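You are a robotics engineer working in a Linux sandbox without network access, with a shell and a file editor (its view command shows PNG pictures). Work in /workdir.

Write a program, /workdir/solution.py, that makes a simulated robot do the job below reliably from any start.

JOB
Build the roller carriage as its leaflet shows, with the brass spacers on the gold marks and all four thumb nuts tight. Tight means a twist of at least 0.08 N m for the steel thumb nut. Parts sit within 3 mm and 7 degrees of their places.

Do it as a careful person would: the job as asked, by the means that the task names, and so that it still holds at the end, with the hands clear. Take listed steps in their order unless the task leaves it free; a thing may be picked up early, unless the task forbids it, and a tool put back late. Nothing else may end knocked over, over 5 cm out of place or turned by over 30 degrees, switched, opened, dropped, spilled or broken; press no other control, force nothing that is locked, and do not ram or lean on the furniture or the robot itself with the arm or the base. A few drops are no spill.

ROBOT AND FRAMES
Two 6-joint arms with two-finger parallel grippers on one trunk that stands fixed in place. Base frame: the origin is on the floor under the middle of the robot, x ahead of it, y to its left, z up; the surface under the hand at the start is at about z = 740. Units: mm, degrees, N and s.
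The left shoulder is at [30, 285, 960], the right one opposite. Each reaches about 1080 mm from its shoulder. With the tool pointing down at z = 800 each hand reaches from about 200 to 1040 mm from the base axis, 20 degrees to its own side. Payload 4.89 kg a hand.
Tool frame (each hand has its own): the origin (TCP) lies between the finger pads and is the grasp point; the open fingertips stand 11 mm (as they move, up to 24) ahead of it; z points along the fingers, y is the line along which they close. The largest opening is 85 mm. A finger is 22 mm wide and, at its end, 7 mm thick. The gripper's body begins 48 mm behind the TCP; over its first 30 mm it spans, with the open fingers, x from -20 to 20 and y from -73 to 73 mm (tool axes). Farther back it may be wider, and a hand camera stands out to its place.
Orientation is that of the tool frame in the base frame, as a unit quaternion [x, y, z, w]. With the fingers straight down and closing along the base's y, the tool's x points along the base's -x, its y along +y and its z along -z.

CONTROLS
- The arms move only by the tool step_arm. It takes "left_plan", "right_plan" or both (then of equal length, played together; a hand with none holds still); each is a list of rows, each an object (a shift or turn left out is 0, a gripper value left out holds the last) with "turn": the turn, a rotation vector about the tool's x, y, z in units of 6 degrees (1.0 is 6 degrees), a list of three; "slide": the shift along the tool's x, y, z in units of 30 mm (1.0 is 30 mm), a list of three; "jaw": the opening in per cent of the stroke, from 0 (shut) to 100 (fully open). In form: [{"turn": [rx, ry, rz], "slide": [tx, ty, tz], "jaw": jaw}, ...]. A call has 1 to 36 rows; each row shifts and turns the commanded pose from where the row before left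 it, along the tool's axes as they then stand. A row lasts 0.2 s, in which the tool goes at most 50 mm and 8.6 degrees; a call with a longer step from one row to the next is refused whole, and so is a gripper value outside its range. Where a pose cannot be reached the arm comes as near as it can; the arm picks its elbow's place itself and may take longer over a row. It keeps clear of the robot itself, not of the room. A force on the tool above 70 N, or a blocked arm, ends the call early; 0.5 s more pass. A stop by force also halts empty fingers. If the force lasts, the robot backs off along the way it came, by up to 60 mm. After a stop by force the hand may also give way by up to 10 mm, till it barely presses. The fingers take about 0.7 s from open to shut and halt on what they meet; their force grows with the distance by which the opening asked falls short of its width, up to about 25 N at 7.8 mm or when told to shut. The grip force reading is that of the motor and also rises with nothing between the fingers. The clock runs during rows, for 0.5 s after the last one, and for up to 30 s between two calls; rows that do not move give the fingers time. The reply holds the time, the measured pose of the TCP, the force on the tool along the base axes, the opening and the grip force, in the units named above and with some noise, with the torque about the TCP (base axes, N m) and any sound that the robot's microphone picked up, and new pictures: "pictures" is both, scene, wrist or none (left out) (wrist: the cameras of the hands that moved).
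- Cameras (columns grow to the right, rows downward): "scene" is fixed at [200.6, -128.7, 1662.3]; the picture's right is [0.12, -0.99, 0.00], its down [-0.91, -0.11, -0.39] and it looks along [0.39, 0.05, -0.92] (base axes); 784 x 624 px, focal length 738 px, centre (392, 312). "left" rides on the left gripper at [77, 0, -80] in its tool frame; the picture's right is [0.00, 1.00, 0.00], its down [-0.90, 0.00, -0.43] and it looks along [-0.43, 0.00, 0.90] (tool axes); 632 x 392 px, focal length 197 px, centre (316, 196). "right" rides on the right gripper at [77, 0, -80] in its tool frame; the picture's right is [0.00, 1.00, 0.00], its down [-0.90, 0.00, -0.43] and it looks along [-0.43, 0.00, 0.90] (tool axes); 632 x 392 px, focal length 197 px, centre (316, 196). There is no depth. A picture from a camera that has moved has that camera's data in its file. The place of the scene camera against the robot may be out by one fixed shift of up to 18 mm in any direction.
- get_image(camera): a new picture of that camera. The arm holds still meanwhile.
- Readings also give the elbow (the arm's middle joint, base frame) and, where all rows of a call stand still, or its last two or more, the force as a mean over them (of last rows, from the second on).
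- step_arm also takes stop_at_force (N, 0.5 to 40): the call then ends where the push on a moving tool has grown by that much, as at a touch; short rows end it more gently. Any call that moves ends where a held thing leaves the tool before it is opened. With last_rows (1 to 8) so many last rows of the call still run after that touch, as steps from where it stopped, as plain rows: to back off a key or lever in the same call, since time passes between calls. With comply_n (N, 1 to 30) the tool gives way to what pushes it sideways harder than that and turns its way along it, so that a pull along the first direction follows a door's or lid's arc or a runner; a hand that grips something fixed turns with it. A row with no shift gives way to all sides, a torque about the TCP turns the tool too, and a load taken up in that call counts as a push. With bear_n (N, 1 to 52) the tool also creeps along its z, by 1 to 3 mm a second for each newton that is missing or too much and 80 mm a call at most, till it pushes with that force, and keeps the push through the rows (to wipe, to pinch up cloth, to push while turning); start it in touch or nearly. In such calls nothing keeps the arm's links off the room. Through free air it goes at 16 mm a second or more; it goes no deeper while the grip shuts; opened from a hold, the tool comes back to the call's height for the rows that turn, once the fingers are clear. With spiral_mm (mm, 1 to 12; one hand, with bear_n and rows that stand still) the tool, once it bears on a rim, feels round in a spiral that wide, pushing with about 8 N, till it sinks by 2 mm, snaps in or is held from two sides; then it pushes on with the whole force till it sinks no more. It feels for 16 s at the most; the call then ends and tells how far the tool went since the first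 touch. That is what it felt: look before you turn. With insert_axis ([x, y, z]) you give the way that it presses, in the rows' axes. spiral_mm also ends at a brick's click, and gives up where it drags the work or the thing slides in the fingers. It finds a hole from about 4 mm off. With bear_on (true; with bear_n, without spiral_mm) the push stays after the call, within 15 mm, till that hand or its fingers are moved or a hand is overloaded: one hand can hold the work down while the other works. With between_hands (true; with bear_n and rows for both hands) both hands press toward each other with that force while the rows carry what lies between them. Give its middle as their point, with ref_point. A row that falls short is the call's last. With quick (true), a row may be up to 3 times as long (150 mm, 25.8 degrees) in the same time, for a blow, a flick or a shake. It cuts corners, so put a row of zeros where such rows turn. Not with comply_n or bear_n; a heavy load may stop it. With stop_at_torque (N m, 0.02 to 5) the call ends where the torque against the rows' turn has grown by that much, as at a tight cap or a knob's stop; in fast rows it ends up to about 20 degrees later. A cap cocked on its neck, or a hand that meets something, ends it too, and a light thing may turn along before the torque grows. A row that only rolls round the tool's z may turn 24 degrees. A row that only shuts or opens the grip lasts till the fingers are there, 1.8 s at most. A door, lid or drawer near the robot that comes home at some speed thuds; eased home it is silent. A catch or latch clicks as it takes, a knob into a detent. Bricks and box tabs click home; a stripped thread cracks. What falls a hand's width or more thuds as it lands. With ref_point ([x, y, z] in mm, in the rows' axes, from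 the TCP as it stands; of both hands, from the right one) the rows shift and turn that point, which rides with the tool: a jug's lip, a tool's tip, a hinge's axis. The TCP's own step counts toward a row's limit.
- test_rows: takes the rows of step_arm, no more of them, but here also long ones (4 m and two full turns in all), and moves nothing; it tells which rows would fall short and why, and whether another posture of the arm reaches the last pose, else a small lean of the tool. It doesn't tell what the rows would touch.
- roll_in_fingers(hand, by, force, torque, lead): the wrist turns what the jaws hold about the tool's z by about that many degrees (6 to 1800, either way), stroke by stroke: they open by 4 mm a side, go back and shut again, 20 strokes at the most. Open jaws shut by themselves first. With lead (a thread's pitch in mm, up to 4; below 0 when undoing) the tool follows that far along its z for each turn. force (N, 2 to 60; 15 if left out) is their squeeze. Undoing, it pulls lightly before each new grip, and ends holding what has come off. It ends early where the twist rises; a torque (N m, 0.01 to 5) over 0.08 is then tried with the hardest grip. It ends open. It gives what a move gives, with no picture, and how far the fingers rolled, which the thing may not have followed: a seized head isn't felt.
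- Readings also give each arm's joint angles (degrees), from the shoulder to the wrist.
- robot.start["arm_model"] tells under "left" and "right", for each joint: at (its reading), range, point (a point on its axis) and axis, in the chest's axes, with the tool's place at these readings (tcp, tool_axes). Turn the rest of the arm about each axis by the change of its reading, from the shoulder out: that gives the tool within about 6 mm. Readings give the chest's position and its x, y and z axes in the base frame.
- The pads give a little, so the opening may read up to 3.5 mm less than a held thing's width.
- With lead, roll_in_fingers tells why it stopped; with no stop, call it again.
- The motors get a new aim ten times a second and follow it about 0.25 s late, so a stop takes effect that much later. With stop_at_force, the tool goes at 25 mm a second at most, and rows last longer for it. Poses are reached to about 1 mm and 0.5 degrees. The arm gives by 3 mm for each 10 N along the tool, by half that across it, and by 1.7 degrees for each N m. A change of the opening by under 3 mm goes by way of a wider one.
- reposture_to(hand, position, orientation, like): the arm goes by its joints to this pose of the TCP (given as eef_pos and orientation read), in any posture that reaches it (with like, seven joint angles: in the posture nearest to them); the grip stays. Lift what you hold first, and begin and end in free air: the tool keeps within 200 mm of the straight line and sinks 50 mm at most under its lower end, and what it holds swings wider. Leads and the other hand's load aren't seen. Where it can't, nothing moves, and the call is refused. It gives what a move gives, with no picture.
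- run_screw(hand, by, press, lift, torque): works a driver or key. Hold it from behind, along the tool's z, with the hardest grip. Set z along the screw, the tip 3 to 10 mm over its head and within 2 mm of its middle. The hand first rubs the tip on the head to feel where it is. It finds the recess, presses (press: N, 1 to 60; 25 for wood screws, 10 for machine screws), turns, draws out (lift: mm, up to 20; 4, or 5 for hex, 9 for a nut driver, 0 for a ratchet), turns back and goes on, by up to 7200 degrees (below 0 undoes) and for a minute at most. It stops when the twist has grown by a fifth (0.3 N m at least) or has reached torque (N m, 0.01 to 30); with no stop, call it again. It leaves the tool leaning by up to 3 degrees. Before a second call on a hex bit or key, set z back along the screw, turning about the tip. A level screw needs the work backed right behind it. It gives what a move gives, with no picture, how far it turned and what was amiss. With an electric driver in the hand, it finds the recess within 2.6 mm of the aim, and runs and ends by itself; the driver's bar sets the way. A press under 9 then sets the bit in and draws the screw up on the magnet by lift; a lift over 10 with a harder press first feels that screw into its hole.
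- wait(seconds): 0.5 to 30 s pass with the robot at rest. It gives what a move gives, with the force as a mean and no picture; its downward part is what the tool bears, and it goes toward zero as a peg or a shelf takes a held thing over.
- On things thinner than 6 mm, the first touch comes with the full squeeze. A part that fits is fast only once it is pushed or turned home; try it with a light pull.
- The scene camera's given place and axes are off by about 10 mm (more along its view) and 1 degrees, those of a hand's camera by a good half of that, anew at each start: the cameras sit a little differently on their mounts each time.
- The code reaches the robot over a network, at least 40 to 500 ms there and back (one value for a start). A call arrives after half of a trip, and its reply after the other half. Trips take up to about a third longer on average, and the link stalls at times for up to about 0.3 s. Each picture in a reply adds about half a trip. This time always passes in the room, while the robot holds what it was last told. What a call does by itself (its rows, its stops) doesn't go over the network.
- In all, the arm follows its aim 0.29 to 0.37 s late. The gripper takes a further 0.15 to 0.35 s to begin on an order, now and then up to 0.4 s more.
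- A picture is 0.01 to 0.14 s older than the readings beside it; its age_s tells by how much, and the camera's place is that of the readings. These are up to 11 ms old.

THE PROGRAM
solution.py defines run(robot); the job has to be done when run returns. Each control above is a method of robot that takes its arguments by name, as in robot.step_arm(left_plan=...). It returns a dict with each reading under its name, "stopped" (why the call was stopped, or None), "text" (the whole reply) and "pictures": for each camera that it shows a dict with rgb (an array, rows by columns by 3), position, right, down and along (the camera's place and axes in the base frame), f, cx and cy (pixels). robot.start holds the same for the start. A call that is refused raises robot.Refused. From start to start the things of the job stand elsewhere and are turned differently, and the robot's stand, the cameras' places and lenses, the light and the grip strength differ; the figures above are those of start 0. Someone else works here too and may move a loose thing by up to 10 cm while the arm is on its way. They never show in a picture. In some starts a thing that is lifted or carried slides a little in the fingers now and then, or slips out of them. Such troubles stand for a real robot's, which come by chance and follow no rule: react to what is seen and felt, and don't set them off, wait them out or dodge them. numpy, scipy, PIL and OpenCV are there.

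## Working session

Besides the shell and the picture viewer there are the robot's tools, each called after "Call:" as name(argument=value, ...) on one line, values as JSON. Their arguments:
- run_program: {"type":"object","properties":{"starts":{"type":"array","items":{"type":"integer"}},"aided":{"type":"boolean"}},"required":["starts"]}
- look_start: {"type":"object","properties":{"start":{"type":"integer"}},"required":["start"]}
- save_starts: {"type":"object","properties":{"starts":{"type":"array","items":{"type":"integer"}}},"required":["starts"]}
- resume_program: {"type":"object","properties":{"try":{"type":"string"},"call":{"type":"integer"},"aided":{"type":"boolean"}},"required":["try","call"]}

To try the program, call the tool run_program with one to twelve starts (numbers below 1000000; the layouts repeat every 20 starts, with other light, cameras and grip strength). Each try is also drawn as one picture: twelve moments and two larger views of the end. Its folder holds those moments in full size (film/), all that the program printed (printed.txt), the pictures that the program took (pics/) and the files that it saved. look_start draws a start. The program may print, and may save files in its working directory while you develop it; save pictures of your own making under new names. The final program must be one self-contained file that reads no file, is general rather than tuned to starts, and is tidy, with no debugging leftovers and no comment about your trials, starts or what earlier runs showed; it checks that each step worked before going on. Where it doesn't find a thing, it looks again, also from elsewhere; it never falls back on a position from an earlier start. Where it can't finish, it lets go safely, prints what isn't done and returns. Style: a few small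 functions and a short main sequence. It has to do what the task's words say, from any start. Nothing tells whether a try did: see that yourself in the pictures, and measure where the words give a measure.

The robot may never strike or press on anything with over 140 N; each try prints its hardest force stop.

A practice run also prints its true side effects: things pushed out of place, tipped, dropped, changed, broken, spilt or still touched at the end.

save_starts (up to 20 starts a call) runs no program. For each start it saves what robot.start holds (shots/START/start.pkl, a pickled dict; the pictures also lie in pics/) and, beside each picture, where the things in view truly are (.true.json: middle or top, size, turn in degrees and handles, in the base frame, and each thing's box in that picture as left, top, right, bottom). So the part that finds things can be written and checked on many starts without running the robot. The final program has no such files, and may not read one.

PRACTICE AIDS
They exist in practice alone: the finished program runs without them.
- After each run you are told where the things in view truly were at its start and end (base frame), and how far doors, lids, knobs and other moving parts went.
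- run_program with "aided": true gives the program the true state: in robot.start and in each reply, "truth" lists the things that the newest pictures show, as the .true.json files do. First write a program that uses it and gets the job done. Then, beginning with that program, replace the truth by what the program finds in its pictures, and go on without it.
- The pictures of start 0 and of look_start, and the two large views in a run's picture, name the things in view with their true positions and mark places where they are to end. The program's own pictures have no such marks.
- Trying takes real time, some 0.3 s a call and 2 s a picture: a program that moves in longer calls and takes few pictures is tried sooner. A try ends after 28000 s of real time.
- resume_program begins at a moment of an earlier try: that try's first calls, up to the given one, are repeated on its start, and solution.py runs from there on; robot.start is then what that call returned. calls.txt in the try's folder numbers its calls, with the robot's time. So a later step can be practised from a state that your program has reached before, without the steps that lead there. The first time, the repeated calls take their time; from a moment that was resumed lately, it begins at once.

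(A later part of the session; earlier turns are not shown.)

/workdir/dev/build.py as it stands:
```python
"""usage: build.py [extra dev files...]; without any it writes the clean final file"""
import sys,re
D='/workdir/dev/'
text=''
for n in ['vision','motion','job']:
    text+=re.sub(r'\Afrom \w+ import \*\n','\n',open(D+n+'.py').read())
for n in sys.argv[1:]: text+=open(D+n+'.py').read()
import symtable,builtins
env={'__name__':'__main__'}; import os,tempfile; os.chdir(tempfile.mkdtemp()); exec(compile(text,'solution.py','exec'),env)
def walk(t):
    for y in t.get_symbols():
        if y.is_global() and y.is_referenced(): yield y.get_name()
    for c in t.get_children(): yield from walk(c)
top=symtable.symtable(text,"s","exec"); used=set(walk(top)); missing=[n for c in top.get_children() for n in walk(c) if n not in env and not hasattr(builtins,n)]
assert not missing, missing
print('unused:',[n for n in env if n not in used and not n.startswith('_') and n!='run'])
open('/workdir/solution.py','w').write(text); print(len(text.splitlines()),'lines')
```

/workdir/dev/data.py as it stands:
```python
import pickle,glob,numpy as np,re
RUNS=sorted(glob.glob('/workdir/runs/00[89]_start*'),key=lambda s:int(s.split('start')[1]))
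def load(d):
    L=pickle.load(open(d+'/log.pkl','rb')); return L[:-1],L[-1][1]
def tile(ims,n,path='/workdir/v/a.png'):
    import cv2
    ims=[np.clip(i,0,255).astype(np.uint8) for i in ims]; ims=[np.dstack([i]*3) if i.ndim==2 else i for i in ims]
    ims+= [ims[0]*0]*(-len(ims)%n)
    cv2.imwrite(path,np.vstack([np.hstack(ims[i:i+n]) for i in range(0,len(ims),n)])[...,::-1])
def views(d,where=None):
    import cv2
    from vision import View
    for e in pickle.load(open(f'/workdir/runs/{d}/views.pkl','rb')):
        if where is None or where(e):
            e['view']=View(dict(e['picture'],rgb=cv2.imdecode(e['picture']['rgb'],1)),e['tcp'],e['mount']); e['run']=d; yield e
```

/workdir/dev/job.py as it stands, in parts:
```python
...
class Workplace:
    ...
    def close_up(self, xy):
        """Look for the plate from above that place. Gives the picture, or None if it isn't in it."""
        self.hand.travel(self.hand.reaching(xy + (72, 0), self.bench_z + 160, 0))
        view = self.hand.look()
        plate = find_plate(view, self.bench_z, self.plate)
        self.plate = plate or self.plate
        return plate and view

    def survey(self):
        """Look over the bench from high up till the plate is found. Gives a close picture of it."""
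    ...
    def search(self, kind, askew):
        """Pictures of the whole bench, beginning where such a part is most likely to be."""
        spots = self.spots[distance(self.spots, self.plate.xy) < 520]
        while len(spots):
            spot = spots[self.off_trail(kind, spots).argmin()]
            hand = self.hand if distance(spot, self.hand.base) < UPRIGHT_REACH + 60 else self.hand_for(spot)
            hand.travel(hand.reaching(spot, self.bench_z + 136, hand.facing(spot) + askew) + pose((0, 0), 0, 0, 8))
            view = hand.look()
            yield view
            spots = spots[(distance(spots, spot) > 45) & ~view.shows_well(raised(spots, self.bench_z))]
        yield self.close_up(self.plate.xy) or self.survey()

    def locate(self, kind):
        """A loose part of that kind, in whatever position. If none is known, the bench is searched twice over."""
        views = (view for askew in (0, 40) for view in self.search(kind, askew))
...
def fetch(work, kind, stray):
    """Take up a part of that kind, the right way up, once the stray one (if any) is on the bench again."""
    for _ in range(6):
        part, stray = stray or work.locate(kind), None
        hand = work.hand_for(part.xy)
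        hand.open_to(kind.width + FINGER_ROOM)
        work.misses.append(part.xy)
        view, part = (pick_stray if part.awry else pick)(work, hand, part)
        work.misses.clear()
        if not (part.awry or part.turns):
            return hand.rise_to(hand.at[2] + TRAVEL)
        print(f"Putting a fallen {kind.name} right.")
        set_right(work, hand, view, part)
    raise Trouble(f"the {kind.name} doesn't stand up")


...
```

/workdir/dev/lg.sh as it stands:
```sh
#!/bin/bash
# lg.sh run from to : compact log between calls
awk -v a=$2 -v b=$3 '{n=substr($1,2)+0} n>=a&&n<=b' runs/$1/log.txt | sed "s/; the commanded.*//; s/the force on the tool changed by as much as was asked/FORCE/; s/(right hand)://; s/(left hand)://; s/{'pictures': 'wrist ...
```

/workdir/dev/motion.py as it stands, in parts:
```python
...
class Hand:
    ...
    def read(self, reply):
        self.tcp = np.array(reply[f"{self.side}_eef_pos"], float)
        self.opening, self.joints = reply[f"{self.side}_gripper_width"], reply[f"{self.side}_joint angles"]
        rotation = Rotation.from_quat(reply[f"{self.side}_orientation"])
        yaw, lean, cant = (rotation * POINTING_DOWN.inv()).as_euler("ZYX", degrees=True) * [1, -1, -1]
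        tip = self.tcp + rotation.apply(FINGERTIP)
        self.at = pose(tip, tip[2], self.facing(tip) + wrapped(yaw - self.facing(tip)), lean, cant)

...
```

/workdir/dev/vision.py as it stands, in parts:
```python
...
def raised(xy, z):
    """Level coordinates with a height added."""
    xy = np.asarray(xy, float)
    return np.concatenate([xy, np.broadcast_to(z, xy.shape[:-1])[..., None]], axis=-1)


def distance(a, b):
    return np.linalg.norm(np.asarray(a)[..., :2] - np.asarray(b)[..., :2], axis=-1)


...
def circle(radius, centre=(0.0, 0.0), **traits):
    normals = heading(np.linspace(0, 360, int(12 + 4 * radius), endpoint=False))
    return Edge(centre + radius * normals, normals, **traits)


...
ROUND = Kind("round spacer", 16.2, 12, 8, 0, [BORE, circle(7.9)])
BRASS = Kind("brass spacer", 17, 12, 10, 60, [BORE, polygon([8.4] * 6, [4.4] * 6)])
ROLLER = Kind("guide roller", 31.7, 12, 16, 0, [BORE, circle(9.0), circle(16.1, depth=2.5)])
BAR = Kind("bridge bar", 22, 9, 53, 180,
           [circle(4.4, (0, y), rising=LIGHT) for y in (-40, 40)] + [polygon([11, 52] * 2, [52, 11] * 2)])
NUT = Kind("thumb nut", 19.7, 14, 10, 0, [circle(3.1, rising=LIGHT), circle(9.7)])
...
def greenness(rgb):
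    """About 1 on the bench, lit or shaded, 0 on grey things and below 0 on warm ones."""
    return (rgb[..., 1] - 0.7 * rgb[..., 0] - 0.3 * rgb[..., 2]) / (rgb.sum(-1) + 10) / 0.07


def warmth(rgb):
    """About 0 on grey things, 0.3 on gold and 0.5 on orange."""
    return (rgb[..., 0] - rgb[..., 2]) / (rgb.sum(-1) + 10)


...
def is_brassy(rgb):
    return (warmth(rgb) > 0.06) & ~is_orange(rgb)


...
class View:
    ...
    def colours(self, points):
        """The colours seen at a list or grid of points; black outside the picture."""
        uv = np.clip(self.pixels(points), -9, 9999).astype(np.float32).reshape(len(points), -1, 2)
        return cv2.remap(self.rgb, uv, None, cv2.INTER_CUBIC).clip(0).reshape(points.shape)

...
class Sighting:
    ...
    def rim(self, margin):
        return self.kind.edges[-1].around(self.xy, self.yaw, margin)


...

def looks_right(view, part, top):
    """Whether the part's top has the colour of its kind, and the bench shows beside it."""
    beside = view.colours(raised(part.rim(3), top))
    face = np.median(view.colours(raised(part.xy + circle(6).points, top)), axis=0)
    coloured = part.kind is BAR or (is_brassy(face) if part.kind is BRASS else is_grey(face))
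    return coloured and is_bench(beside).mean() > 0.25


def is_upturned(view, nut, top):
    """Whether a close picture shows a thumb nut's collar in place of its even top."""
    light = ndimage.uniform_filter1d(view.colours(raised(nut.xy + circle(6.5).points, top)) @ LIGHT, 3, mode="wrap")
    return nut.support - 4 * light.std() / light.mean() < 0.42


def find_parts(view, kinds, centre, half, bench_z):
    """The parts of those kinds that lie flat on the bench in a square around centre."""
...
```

```bash
cd /workdir && python3 - <<'E'
p='dev/vision.py'; s=open(p).read()
old=s[s.index('def looks_right'):s.index('def is_upturned')]
new='''def looks_right(view, part, top):
    """Whether the part's top has the colour of its kind, and the bench or its tape shows beside it."""
    beside = view.colours(raised(part.rim(3), top))
    face = np.median(view.colours(raised(part.xy + circle(6).points, top)), axis=0)
    coloured = {BAR: True, BRASS: is_brassy(face)}.get(part.kind, warmth(face) < 0.06 and greenness(face) < 0.6)
    return coloured and np.mean(greenness(beside) > 0.45) > 0.3


'''
s=s.replace(old,new); open(p,'w').write(s)
p='dev/job.py'; s=open(p).read()
s=s.replace('''        work.misses.append(part.xy)
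        view, part = (pick_stray if part.awry else pick)(work, hand, part)
        work.misses.clear()
''','''        try:
            view, part = (pick_stray if part.awry else pick)(work, hand, part)
        except Trouble:
            work.misses.append(part.xy)
            raise
        work.misses.clear()
''')
s=s.replace('''        yield self.close_up(self.plate.xy) or self.survey()

    def locate''','''        yield self.close_up(self.plate.xy) or self.survey()
        self.misses.clear()  # with nothing better in sight, those places deserve another try

    def locate''')
open(p,'w').write(s)
E
cat > dev/t23.py <<'E'
import sys,os,pickle
from data import *; from vision import *
from multiprocessing import Pool
K={'round spacer':ROUND,'brass spacer':BRASS,'white guide roller':ROLLER,'orange bridge bar':BAR,'steel thumb nut':NUT}
def one(d):
    n=0; out=[]; truth=[t for e in pickle.load(open(f'/workdir/runs/{d}/views.pkl','rb')) for t in e['truth'] or [] if t['name'] in K]
    for e in views(d,lambda e:'search' in e['stack']):
        v=e['view']; n+=1
        for s in find_parts(v,K.values(),v.eye,260,e['bench_z']):
            if not any(K[t['name']] is s.kind and distance(t['centre'],s.xy)<6 for t in truth):
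                near=min(truth,key=lambda t:distance(t['centre'],s.xy))
                print(d,e['call'],s.kind.name,s.xy.round(),round(s.support,2),'plate dist',distance(s.xy,e['plate'][0]).round(),near['name'],distance(near['centre'],s.xy).round(),flush=True)
    return n
ds=[d for d in sorted(os.listdir('/workdir/runs'),reverse=True) if d[:3] in sys.argv[1:]]
print(sum(Pool(2).map(one,ds,1)))
E
time timeout 560 python3 dev/t23.py 024 022
```

```text
024_start57 161 thumb nut [759. 126.] 0.92 plate dist 97.0 steel thumb nut 6.0
024_start57 161 thumb nut [824.  39.] 0.9 plate dist 138.0 steel thumb nut 6.0
024_start57 163 thumb nut [826.  33.] 0.91 plate dist 147.0 steel thumb nut 9.0
024_start57 163 thumb nut [761. 120.] 0.86 plate dist 100.0 steel thumb nut 7.0
024_start57 163 thumb nut [597. 247.] 0.81 plate dist 204.0 steel thumb nut 7.0
024_start57 165 thumb nut [831.  31.] 0.96 plate dist 153.0 steel thumb nut 9.0
024_start57 165 thumb nut [766. 118.] 0.92 plate dist 103.0 steel thumb nut 8.0
024_start57 165 thumb nut [459.  64.] 0.84 plate dist 222.0 steel thumb nut 7.0
024_start57 167 thumb nut [825.  35.] 0.95 plate dist 146.0 steel thumb nut 7.0
024_start57 167 thumb nut [596. 250.] 0.65 plate dist 208.0 steel thumb nut 6.0
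024_start57 169 thumb nut [759. 127.] 0.96 plate dist 102.0 steel thumb nut 6.0
024_start57 169 bridge bar [ 590. -154.] 0.92 plate dist 233.0 orange bridge bar 7.0
024_start57 169 bridge bar [601. -44.] 0.81 plate dist 132.0 orange bridge bar 7.0
024_start57 169 thumb nut [823.  41.] 0.7 plate dist 143.0 steel thumb nut 7.0
024_start57 171 thumb nut [460.  77.] 0.9 plate dist 222.0 steel thumb nut 6.0
024_start57 173 thumb nut [608. 255.] 0.59 plate dist 208.0 steel thumb nut 7.0
024_start57 175 thumb nut [460.  77.] 0.94 plate dist 221.0 steel thumb nut 6.0
024_start51 125 round spacer [618.   7.] 0.56 plate dist 45.0 round spacer 9.0
024_start51 151 thumb nut [ 595. -145.] 0.87 plate dist 174.0 steel thumb nut 6.0
024_start51 153 guide roller [542. -62.] 0.75 plate dist 145.0 white guide roller 6.0
024_start51 153 bridge bar [459.   3.] 0.71 plate dist 207.0 orange bridge bar 8.0
024_start51 155 thumb nut [626. 123.] 0.92 plate dist 115.0 steel thumb nut 7.0
024_start51 155 bridge bar [454.   3.] 0.74 plate dist 211.0 orange bridge bar 7.0
024_start51 157 bridge bar [459.   3.] 0.71 plate dist 207.0 orange bridge bar 8.0
024_start51 157 guide roller [475. -93.] 0.7 plate dist 218.0 white guide roller 6.0
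024_start37 172 thumb nut [823.  40.] 0.82 plate dist 137.0 steel thumb nut 7.0
024_start37 174 thumb nut [821.  39.] 0.88 plate dist 138.0 steel thumb nut 9.0
024_start37 174 thumb nut [759. 122.] 0.78 plate dist 97.0 steel thumb nut 7.0
024_start37 174 thumb nut [602. 244.] 0.62 plate dist 202.0 steel thumb nut 8.0
024_start37 176 thumb nut [763. 120.] 0.79 plate dist 99.0 steel thumb nut 6.0
024_start37 176 thumb nut [467.  68.] 0.7 plate dist 218.0 steel thumb nut 7.0
024_start37 178 thumb nut [823.  38.] 0.84 plate dist 140.0 steel thumb nut 7.0
024_start37 178 thumb nut [761. 121.] 0.74 plate dist 98.0 steel thumb nut 6.0
024_start37 178 thumb nut [601. 245.] 0.67 plate dist 203.0 steel thumb nut 7.0
024_start37 180 thumb nut [822.  41.] 0.69 plate dist 138.0 steel thumb nut 8.0
024_start37 180 bridge bar [ 596. -149.] 0.63 plate dist 227.0 orange bridge bar 9.0
024_start37 184 thumb nut [606. 246.] 0.93 plate dist 202.0 steel thumb nut 8.0
024_start37 184 thumb nut [473.  71.] 0.67 plate dist 212.0 steel thumb nut 12.0
024_start37 189 brass spacer [679.  -2.] 0.57 plate dist 63.0 white guide roller 11.0
159
real	6m43.190s
user	12m19.192s
sys	0m31.458s
```

```bash
cd /workdir && for r in 57 37 51; do grep "< calibrate" runs/024_start$r/log.txt | sed 's/  */ /g'; done; dev/lg.sh 024_start57 158 182 150 | grep -v " T \["; python3 - <<'E'
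import sys; sys.path.insert(0,'dev')
from data import *; from vision import *
for e in views('024_start57',lambda e:e['call'] in (161,163,165,169)):
    v=e['view']; p=e['picture']; print(e['call'],e['side'],p['f'],p.get('age_s'),v.eye.round(1),np.round(p['position'],1),e['bench_z'])
E
```

```text
[25 47s rt53] < calibrate [[ -4.55 -36.75 -99.37 -0.79 0.94 0.19] 739.70 [687.67 60.69] 212.89] 
[175 372s rt488] < calibrate [[ -0.6 -29.15 -101.91 -0. 0.06 -0.26] 739.54 [687.61 60.78] 212.98] 
[25 45s rt52] < calibrate [[ 4.5 -38.83 -108.53 -0.05 -0.5 0.07] 739.77 [687.63 60.78] 212.91] 
[186 372s rt500] < calibrate [[ 2.02 -32.65 -110.29 -0.6 -0.43 -0.15] 739.63 [687.55 60.75] 212.94] 
[25 47s rt51] < calibrate [[ -1.42 -36.73 -106.17 -0.28 -0.12 -0.43] 739.85 [662.33 14.46] 314.25] 
[157 428s rt596] < calibrate [[ 1.37 -38.37 -109.22 -0.18 -0.7 0.37] 739.63 [662.25 14.44] 314.39] 
[158 337s rt438] . l jaw0 at [ 338.3 419. 1076. -0. -0. -0. ] F [1, -0.3, 0] Mz -0.01 w 0.0 g 24.6 j7 -28.5 
[159 341s rt442] . l 13r at [ 757.1 59.5 1077.2 0. -0. -0. ] F [0.8, -0.2, 0.5] Mz 0.01 w 0.0 g 25.4 j7 17.5 
[160 344s rt445] . l 4r at [759.8 59.2 899.6 0. -0. -0. ] F [-1.3, 0.9, 0.2] Mz 0.0 w 0.0 g 25.5 j7 17.5 
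[161 345s rt447] . l 1r PIC at [759.8 59.3 899.2 0. -0. -0. ] F [0.6, 0.1, 0.8] Mz -0.03 w 0.0 g 25.0 j7 17.5 
[161 345s rt447] < find_plate < [680.97 60.68] yaw 212.7 sup 0.56 gr [0.01]> 
[162 348s rt450] . l 7r at [669.93 142.46 837.5 50.31 0.31 0.15] F [-0.3, 0.8, -0.3] Mz 0.03 w 0.0 g 25.1 j7 63.3 
[163 349s rt453] . l 1r PIC at [670.17 142.28 836.5 50.05 0.26 -0.01] F [0.4, 1, 0.5] Mz 0.0 w 0.0 g 25.2 j7 63.2 
[164 351s rt456] . l 7r at [670.36 116.33 814.5 100.14 0.09 -0.07] F [0, -0.7, -0.1] Mz 0.0 w 0.0 g 25.3 j7 115.4 
[165 352s rt459] . l 1r PIC at [670.16 116.23 814.7 100.14 0.09 -0.07] F [1, -0.1, 0.3] Mz -0.02 w 0.0 g 25.3 j7 115.2 
[166 355s rt462] . l 10r at [740.49 69.26 833.7 29.9 0.15 -14.83] F [0.6, 0.8, 0.2] Mz 0.0 w 0.0 g 25.5 j7 51.3 
[167 356s rt464] . l 1r PIC at [740.65 69.54 833.3 29.92 0.04 -14.86] F [0.3, -0.9, -0.7] Mz 0.01 w 0.0 g 25.3 j7 51.4 
[168 359s rt467] . l 8r at [703.68 52.24 859.6 -20.12 18.18 -0.31] F [-0.2, 0.4, 0.6] Mz 0.03 w 0.0 g 25.2 j7 -0.7 
[169 360s rt469] . l 1r PIC at [703.62 52.22 859.59 -19.84 18.08 -0.13] F [-1, -0.1, -0.3] Mz 0.0 w 0.0 g 25.3 j7 -0.5 
[170 363s rt473] . l 8r at [719.26 13.98 833.62 -70.04 -0. 15.01] F [-0.2, 0.8, -0.3] Mz -0.03 w 0.0 g 25.1 j7 -52.5 
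[171 364s rt476] . l 1r PIC at [719.36 14.26 833.42 -69.79 -0.04 15.02] F [0.1, 0.3, -0.3] Mz -0.01 w 0.0 g 25.2 j7 -52.4 
[172 367s rt479] . l 10r at [ 636.02 23.15 813.2 -140.23 0.04 -0.11] F [-0.3, -0.1, 1.4] Mz 0.02 w 0.0 g 25.5 j7 -116.7 
[173 368s rt481] . l 1r PIC at [ 636.1 23.2 813.2 -140.12 -0. -0. ] F [-0.2, -0.2, -0.7] Mz -0.01 w 0.0 g 25.4 j7 -116.6 
[174 371s rt484] . l 9r at [630.7 -6.46 835.9 -80.02 -0.06 -0.25] F [0.1, 0.4, 0] Mz 0.0 w 0.0 g 25.1 j7 -54.0 
[175 372s rt486] . l 1r PIC at [630.57 -6.49 835.9 -80.18 0.01 -0.16] F [-0.9, 0.4, -0.6] Mz 0.06 w 0.0 g 25.3 j7 -54.2 
[175 372s rt488] < calibrate [[ -0.6 -29.15 -101.91 -0. 0.06 -0.26] 739.54 [687.61 60.78] 212.98] 
[176 374s rt490] . l 1r at [629.97 -5.09 875.4 -80.18 0.01 -0.16] F [-0.5, 0.6, -0.4] Mz -0.02 w 0.0 g 25.1 j7 -54.2 
[177 377s rt492] . l 8r at [838.29 119.5 875.33 -20.9 7.94 0.05] F [0.7, -0.4, 0.8] Mz -0.01 w 0.0 g 25.2 j7 -9.4 
[178 378s rt494] . l 1r PIC at [837.99 119.29 875.13 -21.02 7.94 0.04] F [-0.7, 0.1, 0.1] Mz -0.01 w 0.0 g 25.4 j7 -9.4 
[179 385s rt505] . l 6r at [639.63 237.92 874.54 -17.4 8.14 0.15] F [-0.1, 0.7, 0] Mz -0.02 w 0.0 g 25.5 j7 -13.4 
[180 386s rt508] . l 1r PIC at [639.69 237.98 874.53 -17.41 8.01 0.05] F [0.3, 0.5, 0.5] Mz 0.03 w 0.0 g 25.3 j7 -13.4 
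[180 386s rt516] < locate <guide roller [589.42 367.7 ] yaw -0.0 sup 0.81 gr [ 0.4 -0.11 0.03]> 
[181 393s rt522] . l jaw48 at [639.69 237.98 874.53 -17.41 8.01 0.05] F [0.6, 0.6, -0.4] Mz 0.01 w 47.3 g 0.0 j7 -13.4 
[181 393s rt522] > pick [ left <guide roller [589.42 367.7 ] yaw -0.0 sup 0.81 gr [ 0.4 -0.11 0.03]>]
[182 395s rt524] . l 4r at [588.09 367.3 876.1 -10.21 0.02 0.23] F [-0.7, 0.1, -0.1] Mz 0.04 w 47.3 g 0.1 j7 -19.2 
161 left 196.6 0.036 [ 683.1   58.3 1003.5] [ 683.1   58.3 1003.5] 739.6994625093465
163 left 196.6 0.038 [620.7  81.8 940.6] [620.7  81.8 940.6] 739.6994625093465
165 left 196.6 0.047 [684.   39.2 919. ] [684.   39.2 919. ] 739.6994625093465
169 left 196.6 0.022 [604.4  86.3 935.3] [604.4  86.3 935.3] 739.6994625093465
```

```bash
cd /workdir && python3 dev/build.py hooks x_notight
```

```text
unused: []
1170 lines
```

Call:
run_program(starts=[51,40,41,43,44,46,47,49,50,52], aided=true)

```text
start 51: the program ran to its end; ended at 603 s after 285 calls; force stops 0; side effects: none; picture: runs/025_start51/film.png
truly, at the start (base frame, mm): black carriage plate middle [662.0, 15.0, 770.0], turned -46.0 degrees; round spacer middle [619.0, 184.0, 746.0], turned 23.0 degrees; white guide roller middle [472.0, -87.0, 746.0], turned -109.0 degrees; round spacer middle [530.0, 62.0, 746.0], turned 24.0 degrees; white guide roller middle [538.0, -57.0, 746.0], turned 21.0 degrees; brass spacer middle [936.0, -58.0, 746.0], turned 12.0 degrees; white guide roller middle [782.0, 83.0, 746.0], turned 75.0 degrees; brass spacer middle [628.0, -98.0, 746.0], turned 31.0 degrees; white guide roller middle [730.0, -111.0, 746.0], turned -82.0 degrees; orange bridge bar middle [455.0, 10.0, 744.0], turned 93.0 degrees; orange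 bridge bar middle [813.0, -176.0, 744.0], turned -53.0 degrees; steel thumb nut middle [736.0, -46.0, 747.0], turned -130.0 degrees; steel thumb nut middle [631.0, 129.0, 747.0], turned 85.0 degrees; steel thumb nut middle [746.0, 115.0, 747.0], turned 124.0 degrees; steel thumb nut middle [589.0, -143.0, 747.0], turned -101.0 degrees; flat spares box inner wall middle [826.0, -261.0, 741.0], turned to 0.0 degrees (shut 90.0, open 0.0)
truly, at the end (base frame, mm): black carriage plate middle [662.0, 14.0, 770.0], turned -46.0 degrees; round spacer middle [666.0, 67.0, 756.0], turned 17.0 degrees; white guide roller middle [657.0, -38.0, 768.0], turned -154.0 degrees; round spacer middle [609.0, 11.0, 756.0], turned 108.0 degrees; white guide roller middle [666.0, 67.0, 768.0], turned 26.0 degrees; brass spacer middle [714.0, 18.0, 756.0], turned 75.0 degrees; white guide roller middle [609.0, 11.0, 768.0], turned 179.0 degrees; brass spacer middle [657.0, -38.0, 756.0], turned 14.0 degrees; white guide roller middle [714.0, 18.0, 768.0], turned -58.0 degrees; orange bridge bar middle [685.0, -10.0, 778.0], turned 134.0 degrees; orange bridge bar middle [638.0, 39.0, 778.0], turned -46.0 degrees; steel thumb nut middle [714.0, 18.0, 796.0], turned -76.0 degrees; steel thumb nut middle [657.0, -38.0, 796.0], turned 0.0 degrees; steel thumb nut middle [666.0, 67.0, 796.0], turned 127.0 degrees; steel thumb nut middle [609.0, 11.0, 796.0], turned 3.0 degrees
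truly, parts that move: flat spares box inner wall turns from 90 (shut) to 0 (open) degrees: 0 at the start, 0 to 0 on the way, 0 at the end
calls 285 rt 800

start 40: the program ran to its end; ended at 506 s after 275 calls; force stops 0; side effects: none; picture: runs/025_start40/film.png
truly, at the start (base frame, mm): black carriage plate middle [487.0, 5.0, 770.0], turned 64.0 degrees; round spacer middle [577.0, -165.0, 746.0], turned -1.0 degrees; white guide roller middle [401.0, -81.0, 746.0], turned 119.0 degrees; round spacer middle [429.0, -122.0, 746.0], turned -29.0 degrees; white guide roller middle [493.0, 203.0, 746.0], turned 46.0 degrees; brass spacer middle [660.0, -130.0, 746.0], turned -65.0 degrees; white guide roller middle [448.0, -169.0, 746.0], turned -48.0 degrees; brass spacer middle [682.0, -76.0, 746.0], turned -21.0 degrees; white guide roller middle [731.0, -139.0, 746.0], turned 89.0 degrees; orange bridge bar middle [542.0, -99.0, 744.0], turned 141.0 degrees; orange bridge bar middle [633.0, -266.0, 744.0], turned -22.0 degrees; steel thumb nut middle [759.0, -48.0, 747.0], turned -65.0 degrees; steel thumb nut middle [609.0, 37.0, 747.0], turned -168.0 degrees; steel thumb nut middle [565.0, 74.0, 747.0], turned -83.0 degrees; steel thumb nut middle [512.0, -206.0, 747.0], turned -30.0 degrees; flat spares box inner wall middle [720.0, -296.0, 741.0], turned to 0.0 degrees (shut 90.0, open 0.0)
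truly, at the end (base frame, mm): black carriage plate middle [486.0, 5.0, 770.0], turned 64.0 degrees; round spacer middle [507.0, -43.0, 756.0], turned -57.0 degrees; white guide roller middle [435.0, -8.0, 768.0], turned -127.0 degrees; round spacer middle [436.0, -8.0, 756.0], turned 84.0 degrees; white guide roller middle [465.0, 53.0, 768.0], turned 49.0 degrees; brass spacer middle [537.0, 18.0, 756.0], turned -56.0 degrees; white guide roller middle [507.0, -43.0, 768.0], turned -103.0 degrees; brass spacer middle [466.0, 53.0, 756.0], turned 62.0 degrees; white guide roller middle [537.0, 18.0, 768.0], turned 133.0 degrees; orange bridge bar middle [502.0, 35.0, 778.0], turned 64.0 degrees; orange bridge bar middle [471.0, -25.0, 778.0], turned -116.0 degrees; steel thumb nut middle [465.0, 53.0, 796.0], turned -32.0 degrees; steel thumb nut middle [435.0, -8.0, 796.0], turned -52.0 degrees; steel thumb nut middle [537.0, 18.0, 796.0], turned -59.0 degrees; steel thumb nut middle [507.0, -43.0, 796.0], turned -75.0 degrees
truly, parts that move: flat spares box inner wall turns from 90 (shut) to 0 (open) degrees: 0 at the start, 0 to 0 on the way, 0 at the end; flat spares box left front ear turns from 90 (shut) to 0 (open) degrees: -0 at the start, -0 to -0 on the way, -0 at the end
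calls 275 rt 709

start 41: the program ran to its end; ended at 723 s after 363 calls; force stops 0; side effects: none; picture: runs/025_start41/film.png
truly, at the start (base frame, mm): black carriage plate middle [610.0, 7.0, 770.0], turned -60.0 degrees; round spacer middle [520.0, -185.0, 746.0], turned -1.0 degrees; white guide roller middle [410.0, -164.0, 746.0], turned 90.0 degrees; round spacer middle [451.0, 83.0, 746.0], turned -25.0 degrees; white guide roller middle [310.0, -46.0, 746.0], turned 16.0 degrees; brass spacer middle [502.0, 57.0, 746.0], turned 93.0 degrees; white guide roller middle [579.0, -277.0, 746.0], turned -74.0 degrees; brass spacer middle [677.0, -105.0, 746.0], turned 164.0 degrees; white guide roller middle [518.0, -80.0, 746.0], turned -117.0 degrees; orange bridge bar middle [363.0, 35.0, 744.0], turned -133.0 degrees; orange bridge bar middle [728.0, -113.0, 744.0], turned 138.0 degrees; steel thumb nut middle [281.0, -1.0, 747.0], turned -110.0 degrees; steel thumb nut middle [532.0, 127.0, 747.0], turned 119.0 degrees; steel thumb nut middle [550.0, -144.0, 747.0], turned 121.0 degrees; steel thumb nut middle [788.0, -158.0, 747.0], turned 61.0 degrees; flat spares box inner wall middle [720.0, -296.0, 741.0], turned to 0.0 degrees (shut 90.0, open 0.0)
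truly, at the end (base frame, mm): black carriage plate middle [609.0, 8.0, 770.0], turned -60.0 degrees; round spacer middle [626.0, 57.0, 756.0], turned 18.0 degrees; white guide roller middle [627.0, 58.0, 768.0], turned 140.0 degrees; round spacer middle [558.0, 17.0, 756.0], turned 44.0 degrees; white guide roller middle [592.0, -41.0, 768.0], turned -114.0 degrees; brass spacer middle [661.0, -1.0, 756.0], turned 60.0 degrees; white guide roller middle [660.0, -1.0, 768.0], turned -64.0 degrees; brass spacer middle [592.0, -42.0, 756.0], turned 61.0 degrees; white guide roller middle [558.0, 17.0, 768.0], turned -37.0 degrees; orange bridge bar middle [626.0, -22.0, 778.0], turned 120.0 degrees; orange bridge bar middle [592.0, 38.0, 778.0], turned 120.0 degrees; steel thumb nut middle [661.0, -1.0, 796.0], turned -139.0 degrees; steel thumb nut middle [592.0, -42.0, 796.0], turned 13.0 degrees; steel thumb nut middle [557.0, 17.0, 796.0], turned -148.0 degrees; steel thumb nut middle [626.0, 57.0, 796.0], turned 62.0 degrees
truly, parts that move: flat spares box inner wall turns from 90 (shut) to 0 (open) degrees: 0 at the start, 0 to 0 on the way, 0 at the end; flat spares box left front ear turns from 90 (shut) to 0 (open) degrees: -0 at the start, -0 to -0 on the way, -0 at the end
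Trying again: the round spacer isn't as it was seen before.
Trying again: the brass spacer doesn't go on.
calls 363 rt 1038

start 43: the program ran to its end; ended at 584 s after 292 calls; force stops 0; side effects: none; picture: runs/025_start43/film.png
truly, at the start (base frame, mm): black carriage plate middle [564.0, 65.0, 770.0], turned -53.0 degrees; round spacer middle [488.0, 304.0, 746.0], turned -146.0 degrees; white guide roller middle [310.0, 39.0, 746.0], turned 135.0 degrees; round spacer middle [490.0, -51.0, 746.0], turned 38.0 degrees; white guide roller middle [451.0, 130.0, 746.0], turned 142.0 degrees; brass spacer middle [642.0, 154.0, 746.0], turned -4.0 degrees; white guide roller middle [618.0, -106.0, 746.0], turned 110.0 degrees; brass spacer middle [635.0, -15.0, 746.0], turned -120.0 degrees; white guide roller middle [703.0, 85.0, 746.0], turned -101.0 degrees; orange bridge bar middle [426.0, -1.0, 744.0], turned -56.0 degrees; orange bridge bar middle [498.0, -141.0, 744.0], turned -60.0 degrees; steel thumb nut middle [348.0, 66.0, 747.0], turned -20.0 degrees; steel thumb nut middle [521.0, 231.0, 747.0], turned -110.0 degrees; steel thumb nut middle [674.0, -45.0, 747.0], turned -7.0 degrees; steel thumb nut middle [542.0, -198.0, 747.0], turned 168.0 degrees; flat spares box right front ear middle [654.0, -293.0, 741.0], turned to -0.0 degrees (shut 90.0, open 0.0)
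truly, at the end (base frame, mm): black carriage plate middle [563.0, 65.0, 770.0], turned -53.0 degrees; round spacer middle [511.0, 68.0, 756.0], turned -79.0 degrees; white guide roller middle [575.0, 116.0, 768.0], turned 111.0 degrees; round spacer middle [575.0, 116.0, 756.0], turned 35.0 degrees; white guide roller middle [511.0, 68.0, 768.0], turned -141.0 degrees; brass spacer middle [551.0, 14.0, 756.0], turned -55.0 degrees; white guide roller middle [552.0, 14.0, 768.0], turned 27.0 degrees; brass spacer middle [615.0, 62.0, 756.0], turned -114.0 degrees; white guide roller middle [616.0, 62.0, 768.0], turned -104.0 degrees; orange bridge bar middle [584.0, 38.0, 778.0], turned -53.0 degrees; orange bridge bar middle [543.0, 92.0, 778.0], turned -53.0 degrees; steel thumb nut middle [551.0, 14.0, 796.0], turned -132.0 degrees; steel thumb nut middle [616.0, 62.0, 796.0], turned -124.0 degrees; steel thumb nut middle [575.0, 116.0, 796.0], turned -1.0 degrees; steel thumb nut middle [511.0, 69.0, 796.0], turned -75.0 degrees
truly, parts that move: flat spares box right front ear turns from 90 (shut) to 0 (open) degrees: -0 at the start, -0 to -0 on the way, -0 at the end; flat spares box inner wall turns from 90 (shut) to 0 (open) degrees: 0 at the start, 0 to 0 on the way, 0 at the end
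calls 292 rt 828

start 44: the program ran to its end; ended at 608 s after 324 calls; force stops 0; side effects: none; picture: runs/025_start44/film.png
truly, at the start (base frame, mm): black carriage plate middle [690.0, -38.0, 770.0], turned 146.0 degrees; round spacer middle [487.0, 61.0, 746.0], turned 60.0 degrees; white guide roller middle [535.0, -127.0, 746.0], turned -14.0 degrees; round spacer middle [720.0, -184.0, 746.0], turned -67.0 degrees; white guide roller middle [393.0, 39.0, 746.0], turned -92.0 degrees; brass spacer middle [666.0, -259.0, 746.0], turned -151.0 degrees; white guide roller middle [616.0, -213.0, 746.0], turned -140.0 degrees; brass spacer middle [428.0, -67.0, 746.0], turned 44.0 degrees; white guide roller middle [596.0, 66.0, 746.0], turned 68.0 degrees; orange bridge bar middle [478.0, 137.0, 744.0], turned 161.0 degrees; orange bridge bar middle [893.0, -117.0, 744.0], turned 134.0 degrees; steel thumb nut middle [468.0, -6.0, 747.0], turned 9.0 degrees; steel thumb nut middle [583.0, 240.0, 747.0], turned 110.0 degrees; steel thumb nut middle [625.0, 122.0, 747.0], turned -102.0 degrees; steel thumb nut middle [513.0, 21.0, 747.0], turned 13.0 degrees; flat spares box inner wall middle [756.0, -261.0, 741.0], turned to 0.0 degrees (shut 90.0, open 0.0)
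truly, at the end (base frame, mm): black carriage plate middle [688.0, -38.0, 770.0], turned 146.0 degrees; round spacer middle [694.0, -90.0, 756.0], turned -14.0 degrees; white guide roller middle [682.0, 14.0, 768.0], turned 12.0 degrees; round spacer middle [739.0, -24.0, 756.0], turned -31.0 degrees; white guide roller middle [694.0, -90.0, 768.0], turned -175.0 degrees; brass spacer middle [682.0, 14.0, 756.0], turned -34.0 degrees; white guide roller middle [638.0, -52.0, 768.0], turned -14.0 degrees; brass spacer middle [638.0, -52.0, 756.0], turned 148.0 degrees; white guide roller middle [739.0, -24.0, 768.0], turned 85.0 degrees; orange bridge bar middle [660.0, -20.0, 778.0], turned 146.0 degrees; orange bridge bar middle [717.0, -57.0, 778.0], turned 146.0 degrees; steel thumb nut middle [638.0, -53.0, 796.0], turned 104.0 degrees; steel thumb nut middle [682.0, 14.0, 796.0], turned 116.0 degrees; steel thumb nut middle [739.0, -24.0, 796.0], turned -85.0 degrees; steel thumb nut middle [694.0, -90.0, 796.0], turned -71.0 degrees
truly, parts that move: flat spares box inner wall turns from 90 (shut) to 0 (open) degrees: 0 at the start, 0 to 0 on the way, 0 at the end; flat spares box left front ear turns from 90 (shut) to 0 (open) degrees: -0 at the start, -0 to -0 on the way, -0 at the end
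Trying again: the part has slipped out of the fingers.
calls 324 rt 850

start 46: the program ran to its end; ended at 688 s after 322 calls; force stops 0; side effects: none; picture: runs/025_start46/film.png
truly, at the start (base frame, mm): black carriage plate middle [632.0, -19.0, 770.0], turned -27.0 degrees; round spacer middle [362.0, 90.0, 746.0], turned 77.0 degrees; white guide roller middle [493.0, 43.0, 746.0], turned 106.0 degrees; round spacer middle [551.0, -94.0, 746.0], turned 20.0 degrees; white guide roller middle [473.0, 136.0, 746.0], turned 48.0 degrees; brass spacer middle [595.0, -228.0, 746.0], turned -98.0 degrees; white guide roller middle [645.0, -269.0, 746.0], turned 166.0 degrees; brass spacer middle [575.0, 91.0, 746.0], turned -40.0 degrees; white guide roller middle [700.0, -182.0, 746.0], turned 138.0 degrees; orange bridge bar middle [317.0, -46.0, 744.0], turned -126.0 degrees; orange bridge bar middle [489.0, -215.0, 744.0], turned -163.0 degrees; steel thumb nut middle [836.0, -117.0, 747.0], turned -118.0 degrees; steel thumb nut middle [387.0, -139.0, 747.0], turned -16.0 degrees; steel thumb nut middle [535.0, -172.0, 747.0], turned -35.0 degrees; steel thumb nut middle [489.0, -120.0, 747.0], turned 160.0 degrees; roller carriage leaflet middle [799.0, 166.0, 873.0], turned -45.0 degrees
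truly, at the end (base frame, mm): black carriage plate middle [631.0, -19.0, 770.0], turned -27.0 degrees; white guide roller middle [644.0, -69.0, 768.0], turned 29.0 degrees; round spacer middle [583.0, -39.0, 756.0], turned 143.0 degrees; white guide roller middle [619.0, 32.0, 768.0], turned 60.0 degrees; brass spacer middle [644.0, -70.0, 756.0], turned -87.0 degrees; white guide roller middle [679.0, 2.0, 768.0], turned -102.0 degrees; brass spacer middle [680.0, 2.0, 756.0], turned -27.0 degrees; white guide roller middle [583.0, -39.0, 768.0], turned -96.0 degrees; orange bridge bar middle [661.0, -34.0, 778.0], turned 153.0 degrees; orange bridge bar middle [601.0, -3.0, 778.0], turned -27.0 degrees; steel thumb nut middle [680.0, 2.0, 796.0], turned -74.0 degrees; steel thumb nut middle [644.0, -70.0, 796.0], turned -43.0 degrees; steel thumb nut middle [583.0, -39.0, 796.0], turned 87.0 degrees; steel thumb nut middle [619.0, 32.0, 796.0], turned -166.0 degrees
truly, parts that move: flat spares box right front ear turns from 90 (shut) to 0 (open) degrees: -0 at the start, -0 to -0 on the way, -0 at the end; flat spares box inner wall turns from 90 (shut) to 0 (open) degrees: 0 at the start, 0 to 0 on the way, 0 at the end
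Trying again: the part has slipped out of the fingers.
Trying again: the part has slipped out of the fingers.
calls 322 rt 902

start 47: the program ran to its end; ended at 566 s after 285 calls; force stops 0; side effects: none; picture: runs/025_start47/film.png
truly, at the start (base frame, mm): black carriage plate middle [628.0, 17.0, 770.0], turned -35.0 degrees; round spacer middle [582.0, 210.0, 746.0], turned 82.0 degrees; white guide roller middle [519.0, -80.0, 746.0], turned -76.0 degrees; round spacer middle [487.0, -119.0, 746.0], turned -146.0 degrees; white guide roller middle [377.0, -83.0, 746.0], turned -44.0 degrees; brass spacer middle [467.0, -59.0, 746.0], turned 129.0 degrees; white guide roller middle [532.0, -147.0, 746.0], turned -48.0 degrees; brass spacer middle [808.0, -194.0, 746.0], turned 19.0 degrees; white guide roller middle [742.0, -68.0, 746.0], turned -14.0 degrees; orange bridge bar middle [405.0, 18.0, 744.0], turned 98.0 degrees; orange bridge bar middle [700.0, -284.0, 744.0], turned -63.0 degrees; steel thumb nut middle [738.0, -150.0, 747.0], turned -113.0 degrees; steel thumb nut middle [537.0, 130.0, 747.0], turned -52.0 degrees; steel thumb nut middle [797.0, -20.0, 747.0], turned -124.0 degrees; steel thumb nut middle [677.0, 158.0, 747.0], turned 89.0 degrees; flat spares box right front ear middle [760.0, -399.0, 741.0], turned to -0.0 degrees (shut 90.0, open 0.0)
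truly, at the end (base frame, mm): black carriage plate middle [628.0, 17.0, 770.0], turned -35.0 degrees; round spacer middle [577.0, 3.0, 756.0], turned 178.0 degrees; white guide roller middle [678.0, 30.0, 768.0], turned -61.0 degrees; round spacer middle [623.0, 69.0, 756.0], turned -131.0 degrees; white guide roller middle [622.0, 69.0, 768.0], turned -40.0 degrees; brass spacer middle [633.0, -36.0, 756.0], turned 85.0 degrees; white guide roller middle [632.0, -35.0, 768.0], turned -112.0 degrees; brass spacer middle [678.0, 30.0, 756.0], turned 146.0 degrees; white guide roller middle [577.0, 3.0, 768.0], turned 101.0 degrees; orange bridge bar middle [655.0, -3.0, 778.0], turned 145.0 degrees; orange bridge bar middle [600.0, 36.0, 778.0], turned -35.0 degrees; steel thumb nut middle [577.0, 3.0, 796.0], turned 12.0 degrees; steel thumb nut middle [623.0, 69.0, 796.0], turned -48.0 degrees; steel thumb nut middle [633.0, -36.0, 796.0], turned 171.0 degrees; steel thumb nut middle [678.0, 30.0, 796.0], turned 103.0 degrees
truly, parts that move: flat spares box right front ear turns from 90 (shut) to 0 (open) degrees: -0 at the start, -0 to -0 on the way, -0 at the end; flat spares box inner wall turns from 90 (shut) to 0 (open) degrees: 0 at the start, 0 to 0 on the way, 0 at the end
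calls 285 rt 796

start 49: the program ran to its end; ended at 545 s after 293 calls; force stops 0; side effects: none; picture: runs/025_start49/film.png
truly, at the start (base frame, mm): black carriage plate middle [670.0, -39.0, 770.0], turned -8.0 degrees; round spacer middle [554.0, -83.0, 746.0], turned 68.0 degrees; white guide roller middle [430.0, -138.0, 746.0], turned 45.0 degrees; round spacer middle [517.0, -51.0, 746.0], turned 171.0 degrees; white guide roller middle [555.0, 42.0, 746.0], turned 163.0 degrees; brass spacer middle [582.0, -199.0, 746.0], turned -170.0 degrees; white guide roller middle [523.0, -183.0, 746.0], turned -161.0 degrees; brass spacer middle [593.0, -128.0, 746.0], turned 31.0 degrees; white guide roller middle [484.0, 64.0, 746.0], turned -44.0 degrees; orange bridge bar middle [513.0, 168.0, 744.0], turned -90.0 degrees; orange bridge bar middle [671.0, -268.0, 744.0], turned -15.0 degrees; steel thumb nut middle [588.0, 85.0, 747.0], turned 113.0 degrees; steel thumb nut middle [429.0, 118.0, 747.0], turned 6.0 degrees; steel thumb nut middle [834.0, -66.0, 747.0], turned 121.0 degrees; steel thumb nut middle [693.0, -178.0, 747.0], turned 64.0 degrees; flat spares box inner wall middle [756.0, -261.0, 741.0], turned to 0.0 degrees (shut 90.0, open 0.0)
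truly, at the end (base frame, mm): black carriage plate middle [669.0, -38.0, 770.0], turned -8.0 degrees; round spacer middle [641.0, 6.0, 756.0], turned 121.0 degrees; white guide roller middle [640.0, 6.0, 768.0], turned 87.0 degrees; round spacer middle [630.0, -74.0, 756.0], turned 34.0 degrees; white guide roller middle [630.0, -73.0, 768.0], turned 25.0 degrees; brass spacer middle [708.0, -4.0, 756.0], turned 172.0 degrees; white guide roller middle [708.0, -4.0, 768.0], turned 172.0 degrees; brass spacer middle [697.0, -82.0, 756.0], turned 52.0 degrees; white guide roller middle [697.0, -83.0, 768.0], turned -101.0 degrees; orange bridge bar middle [635.0, -34.0, 778.0], turned -8.0 degrees; orange bridge bar middle [703.0, -43.0, 778.0], turned -8.0 degrees; steel thumb nut middle [697.0, -83.0, 796.0], turned 65.0 degrees; steel thumb nut middle [630.0, -74.0, 796.0], turned -151.0 degrees; steel thumb nut middle [708.0, -3.0, 796.0], turned 93.0 degrees; steel thumb nut middle [640.0, 6.0, 796.0], turned 127.0 degrees
truly, parts that move: flat spares box inner wall turns from 90 (shut) to 0 (open) degrees: 0 at the start, 0 to 0 on the way, 0 at the end
calls 293 rt 753

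start 50: the program ran to its end; ended at 736 s after 315 calls; force stops 0; side effects: none; picture: runs/025_start50/film.png
truly, at the start (base frame, mm): black carriage plate middle [586.0, 6.0, 770.0], turned 158.0 degrees; round spacer middle [611.0, 167.0, 746.0], turned -152.0 degrees; white guide roller middle [388.0, -19.0, 746.0], turned 97.0 degrees; round spacer middle [687.0, 118.0, 746.0], turned -108.0 degrees; white guide roller middle [540.0, 150.0, 746.0], turned -2.0 degrees; brass spacer middle [797.0, -67.0, 746.0], turned -54.0 degrees; white guide roller middle [704.0, -36.0, 746.0], turned 31.0 degrees; brass spacer middle [270.0, 59.0, 746.0], turned -70.0 degrees; white guide roller middle [735.0, 34.0, 746.0], turned -143.0 degrees; orange bridge bar middle [446.0, 96.0, 744.0], turned 165.0 degrees; orange bridge bar middle [485.0, -122.0, 744.0], turned -138.0 degrees; steel thumb nut middle [566.0, 212.0, 747.0], turned -53.0 degrees; steel thumb nut middle [492.0, 254.0, 747.0], turned -66.0 degrees; steel thumb nut middle [664.0, -66.0, 747.0], turned -66.0 degrees; steel thumb nut middle [403.0, 141.0, 747.0], turned 134.0 degrees; flat spares box inner wall middle [685.0, -190.0, 741.0], turned to 0.0 degrees (shut 90.0, open 0.0)
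truly, at the end (base frame, mm): black carriage plate middle [588.0, 7.0, 770.0], turned 157.0 degrees; round spacer middle [635.0, 30.0, 756.0], turned -130.0 degrees; white guide roller middle [541.0, -17.0, 768.0], turned -157.0 degrees; round spacer middle [603.0, -44.0, 756.0], turned -170.0 degrees; white guide roller middle [635.0, 30.0, 768.0], turned 15.0 degrees; brass spacer middle [573.0, 56.0, 756.0], turned -22.0 degrees; white guide roller middle [572.0, 57.0, 768.0], turned 57.0 degrees; white guide roller middle [604.0, -43.0, 768.0], turned 163.0 degrees; orange bridge bar middle [557.0, 20.0, 778.0], turned 157.0 degrees; orange bridge bar middle [619.0, -6.0, 778.0], turned -23.0 degrees; steel thumb nut middle [635.0, 30.0, 796.0], turned -40.0 degrees; steel thumb nut middle [604.0, -44.0, 796.0], turned -150.0 degrees; steel thumb nut middle [573.0, 57.0, 796.0], turned -11.0 degrees; steel thumb nut middle [541.0, -17.0, 796.0], turned -129.0 degrees
truly, parts that move: flat spares box inner wall turns from 90 (shut) to 0 (open) degrees: 0 at the start, 0 to 0 on the way, 0 at the end; flat spares box left front ear turns from 90 (shut) to 0 (open) degrees: -0 at the start, -0 to -0 on the way, -0 at the end
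calls 315 rt 992

start 52: the program ran to its end; ended at 618 s after 307 calls; force stops 0; side effects: none; picture: runs/025_start52/film.png
truly, at the start (base frame, mm): black carriage plate middle [575.0, -82.0, 770.0], turned -111.0 degrees; round spacer middle [702.0, 102.0, 746.0], turned 175.0 degrees; white guide roller middle [453.0, -45.0, 746.0], turned 62.0 degrees; round spacer middle [638.0, 124.0, 746.0], turned 117.0 degrees; white guide roller middle [382.0, 89.0, 746.0], turned 15.0 degrees; brass spacer middle [431.0, 111.0, 746.0], turned 74.0 degrees; white guide roller middle [400.0, -144.0, 746.0], turned -60.0 degrees; brass spacer middle [463.0, -151.0, 746.0], turned -32.0 degrees; white guide roller middle [649.0, -205.0, 746.0], turned 143.0 degrees; orange bridge bar middle [542.0, 50.0, 744.0], turned -69.0 degrees; orange bridge bar middle [458.0, -209.0, 744.0], turned -77.0 degrees; steel thumb nut middle [397.0, -7.0, 747.0], turned 128.0 degrees; steel thumb nut middle [326.0, 36.0, 747.0], turned -48.0 degrees; steel thumb nut middle [509.0, -281.0, 747.0], turned -121.0 degrees; steel thumb nut middle [677.0, -296.0, 747.0], turned 64.0 degrees; flat spares box inner wall middle [450.0, -369.0, 741.0], turned to 0.0 degrees (shut 90.0, open 0.0)
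truly, at the end (base frame, mm): black carriage plate middle [576.0, -82.0, 770.0], turned -111.0 degrees; round spacer middle [625.0, -64.0, 756.0], turned -156.0 degrees; white guide roller middle [601.0, -128.0, 768.0], turned 0.0 degrees; round spacer middle [551.0, -35.0, 756.0], turned 146.0 degrees; white guide roller middle [527.0, -99.0, 768.0], turned 114.0 degrees; brass spacer middle [526.0, -99.0, 756.0], turned -173.0 degrees; white guide roller middle [551.0, -36.0, 768.0], turned -32.0 degrees; brass spacer middle [601.0, -128.0, 756.0], turned -51.0 degrees; white guide roller middle [626.0, -64.0, 768.0], turned -168.0 degrees; orange bridge bar middle [564.0, -113.0, 778.0], turned -111.0 degrees; orange bridge bar middle [588.0, -50.0, 778.0], turned -111.0 degrees; steel thumb nut middle [601.0, -128.0, 796.0], turned 55.0 degrees; steel thumb nut middle [551.0, -36.0, 796.0], turned -49.0 degrees; steel thumb nut middle [526.0, -99.0, 796.0], turned 21.0 degrees; steel thumb nut middle [626.0, -64.0, 796.0], turned 61.0 degrees; flat spares box right front ear middle [355.0, -420.0, 741.0], turned to -0.0 degrees (shut 90.0, open 0.0)
truly, parts that move: flat spares box inner wall turns from 90 (shut) to 0 (open) degrees: 0 at the start, 0 to 0 on the way, 0 at the end; flat spares box left front ear turns from 90 (shut) to 0 (open) degrees: -0 at the start, -0 to -0 on the way, -0 at the end; flat spares box wall top turns from 90 (shut) to 0 (open) degrees: -0 at the start, -0 to -0 on the way, -0 at the end; flat spares box front wall turns from 90 (shut) to 0 (open) degrees: -0 at the start, -0 to -0 on the way, -0 at the end; flat spares box right front ear turns from 90 (shut) to 0 (open) degrees: -0 at the start, -0 to -0 on the way, -0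 at the end; flat spares box right side turns from 90 (shut) to 0 (open) degrees: -0 at the start, -0 to -0 on the way, -0 at the end
Trying again: the brass spacer has slipped.
calls 307 rt 860
```

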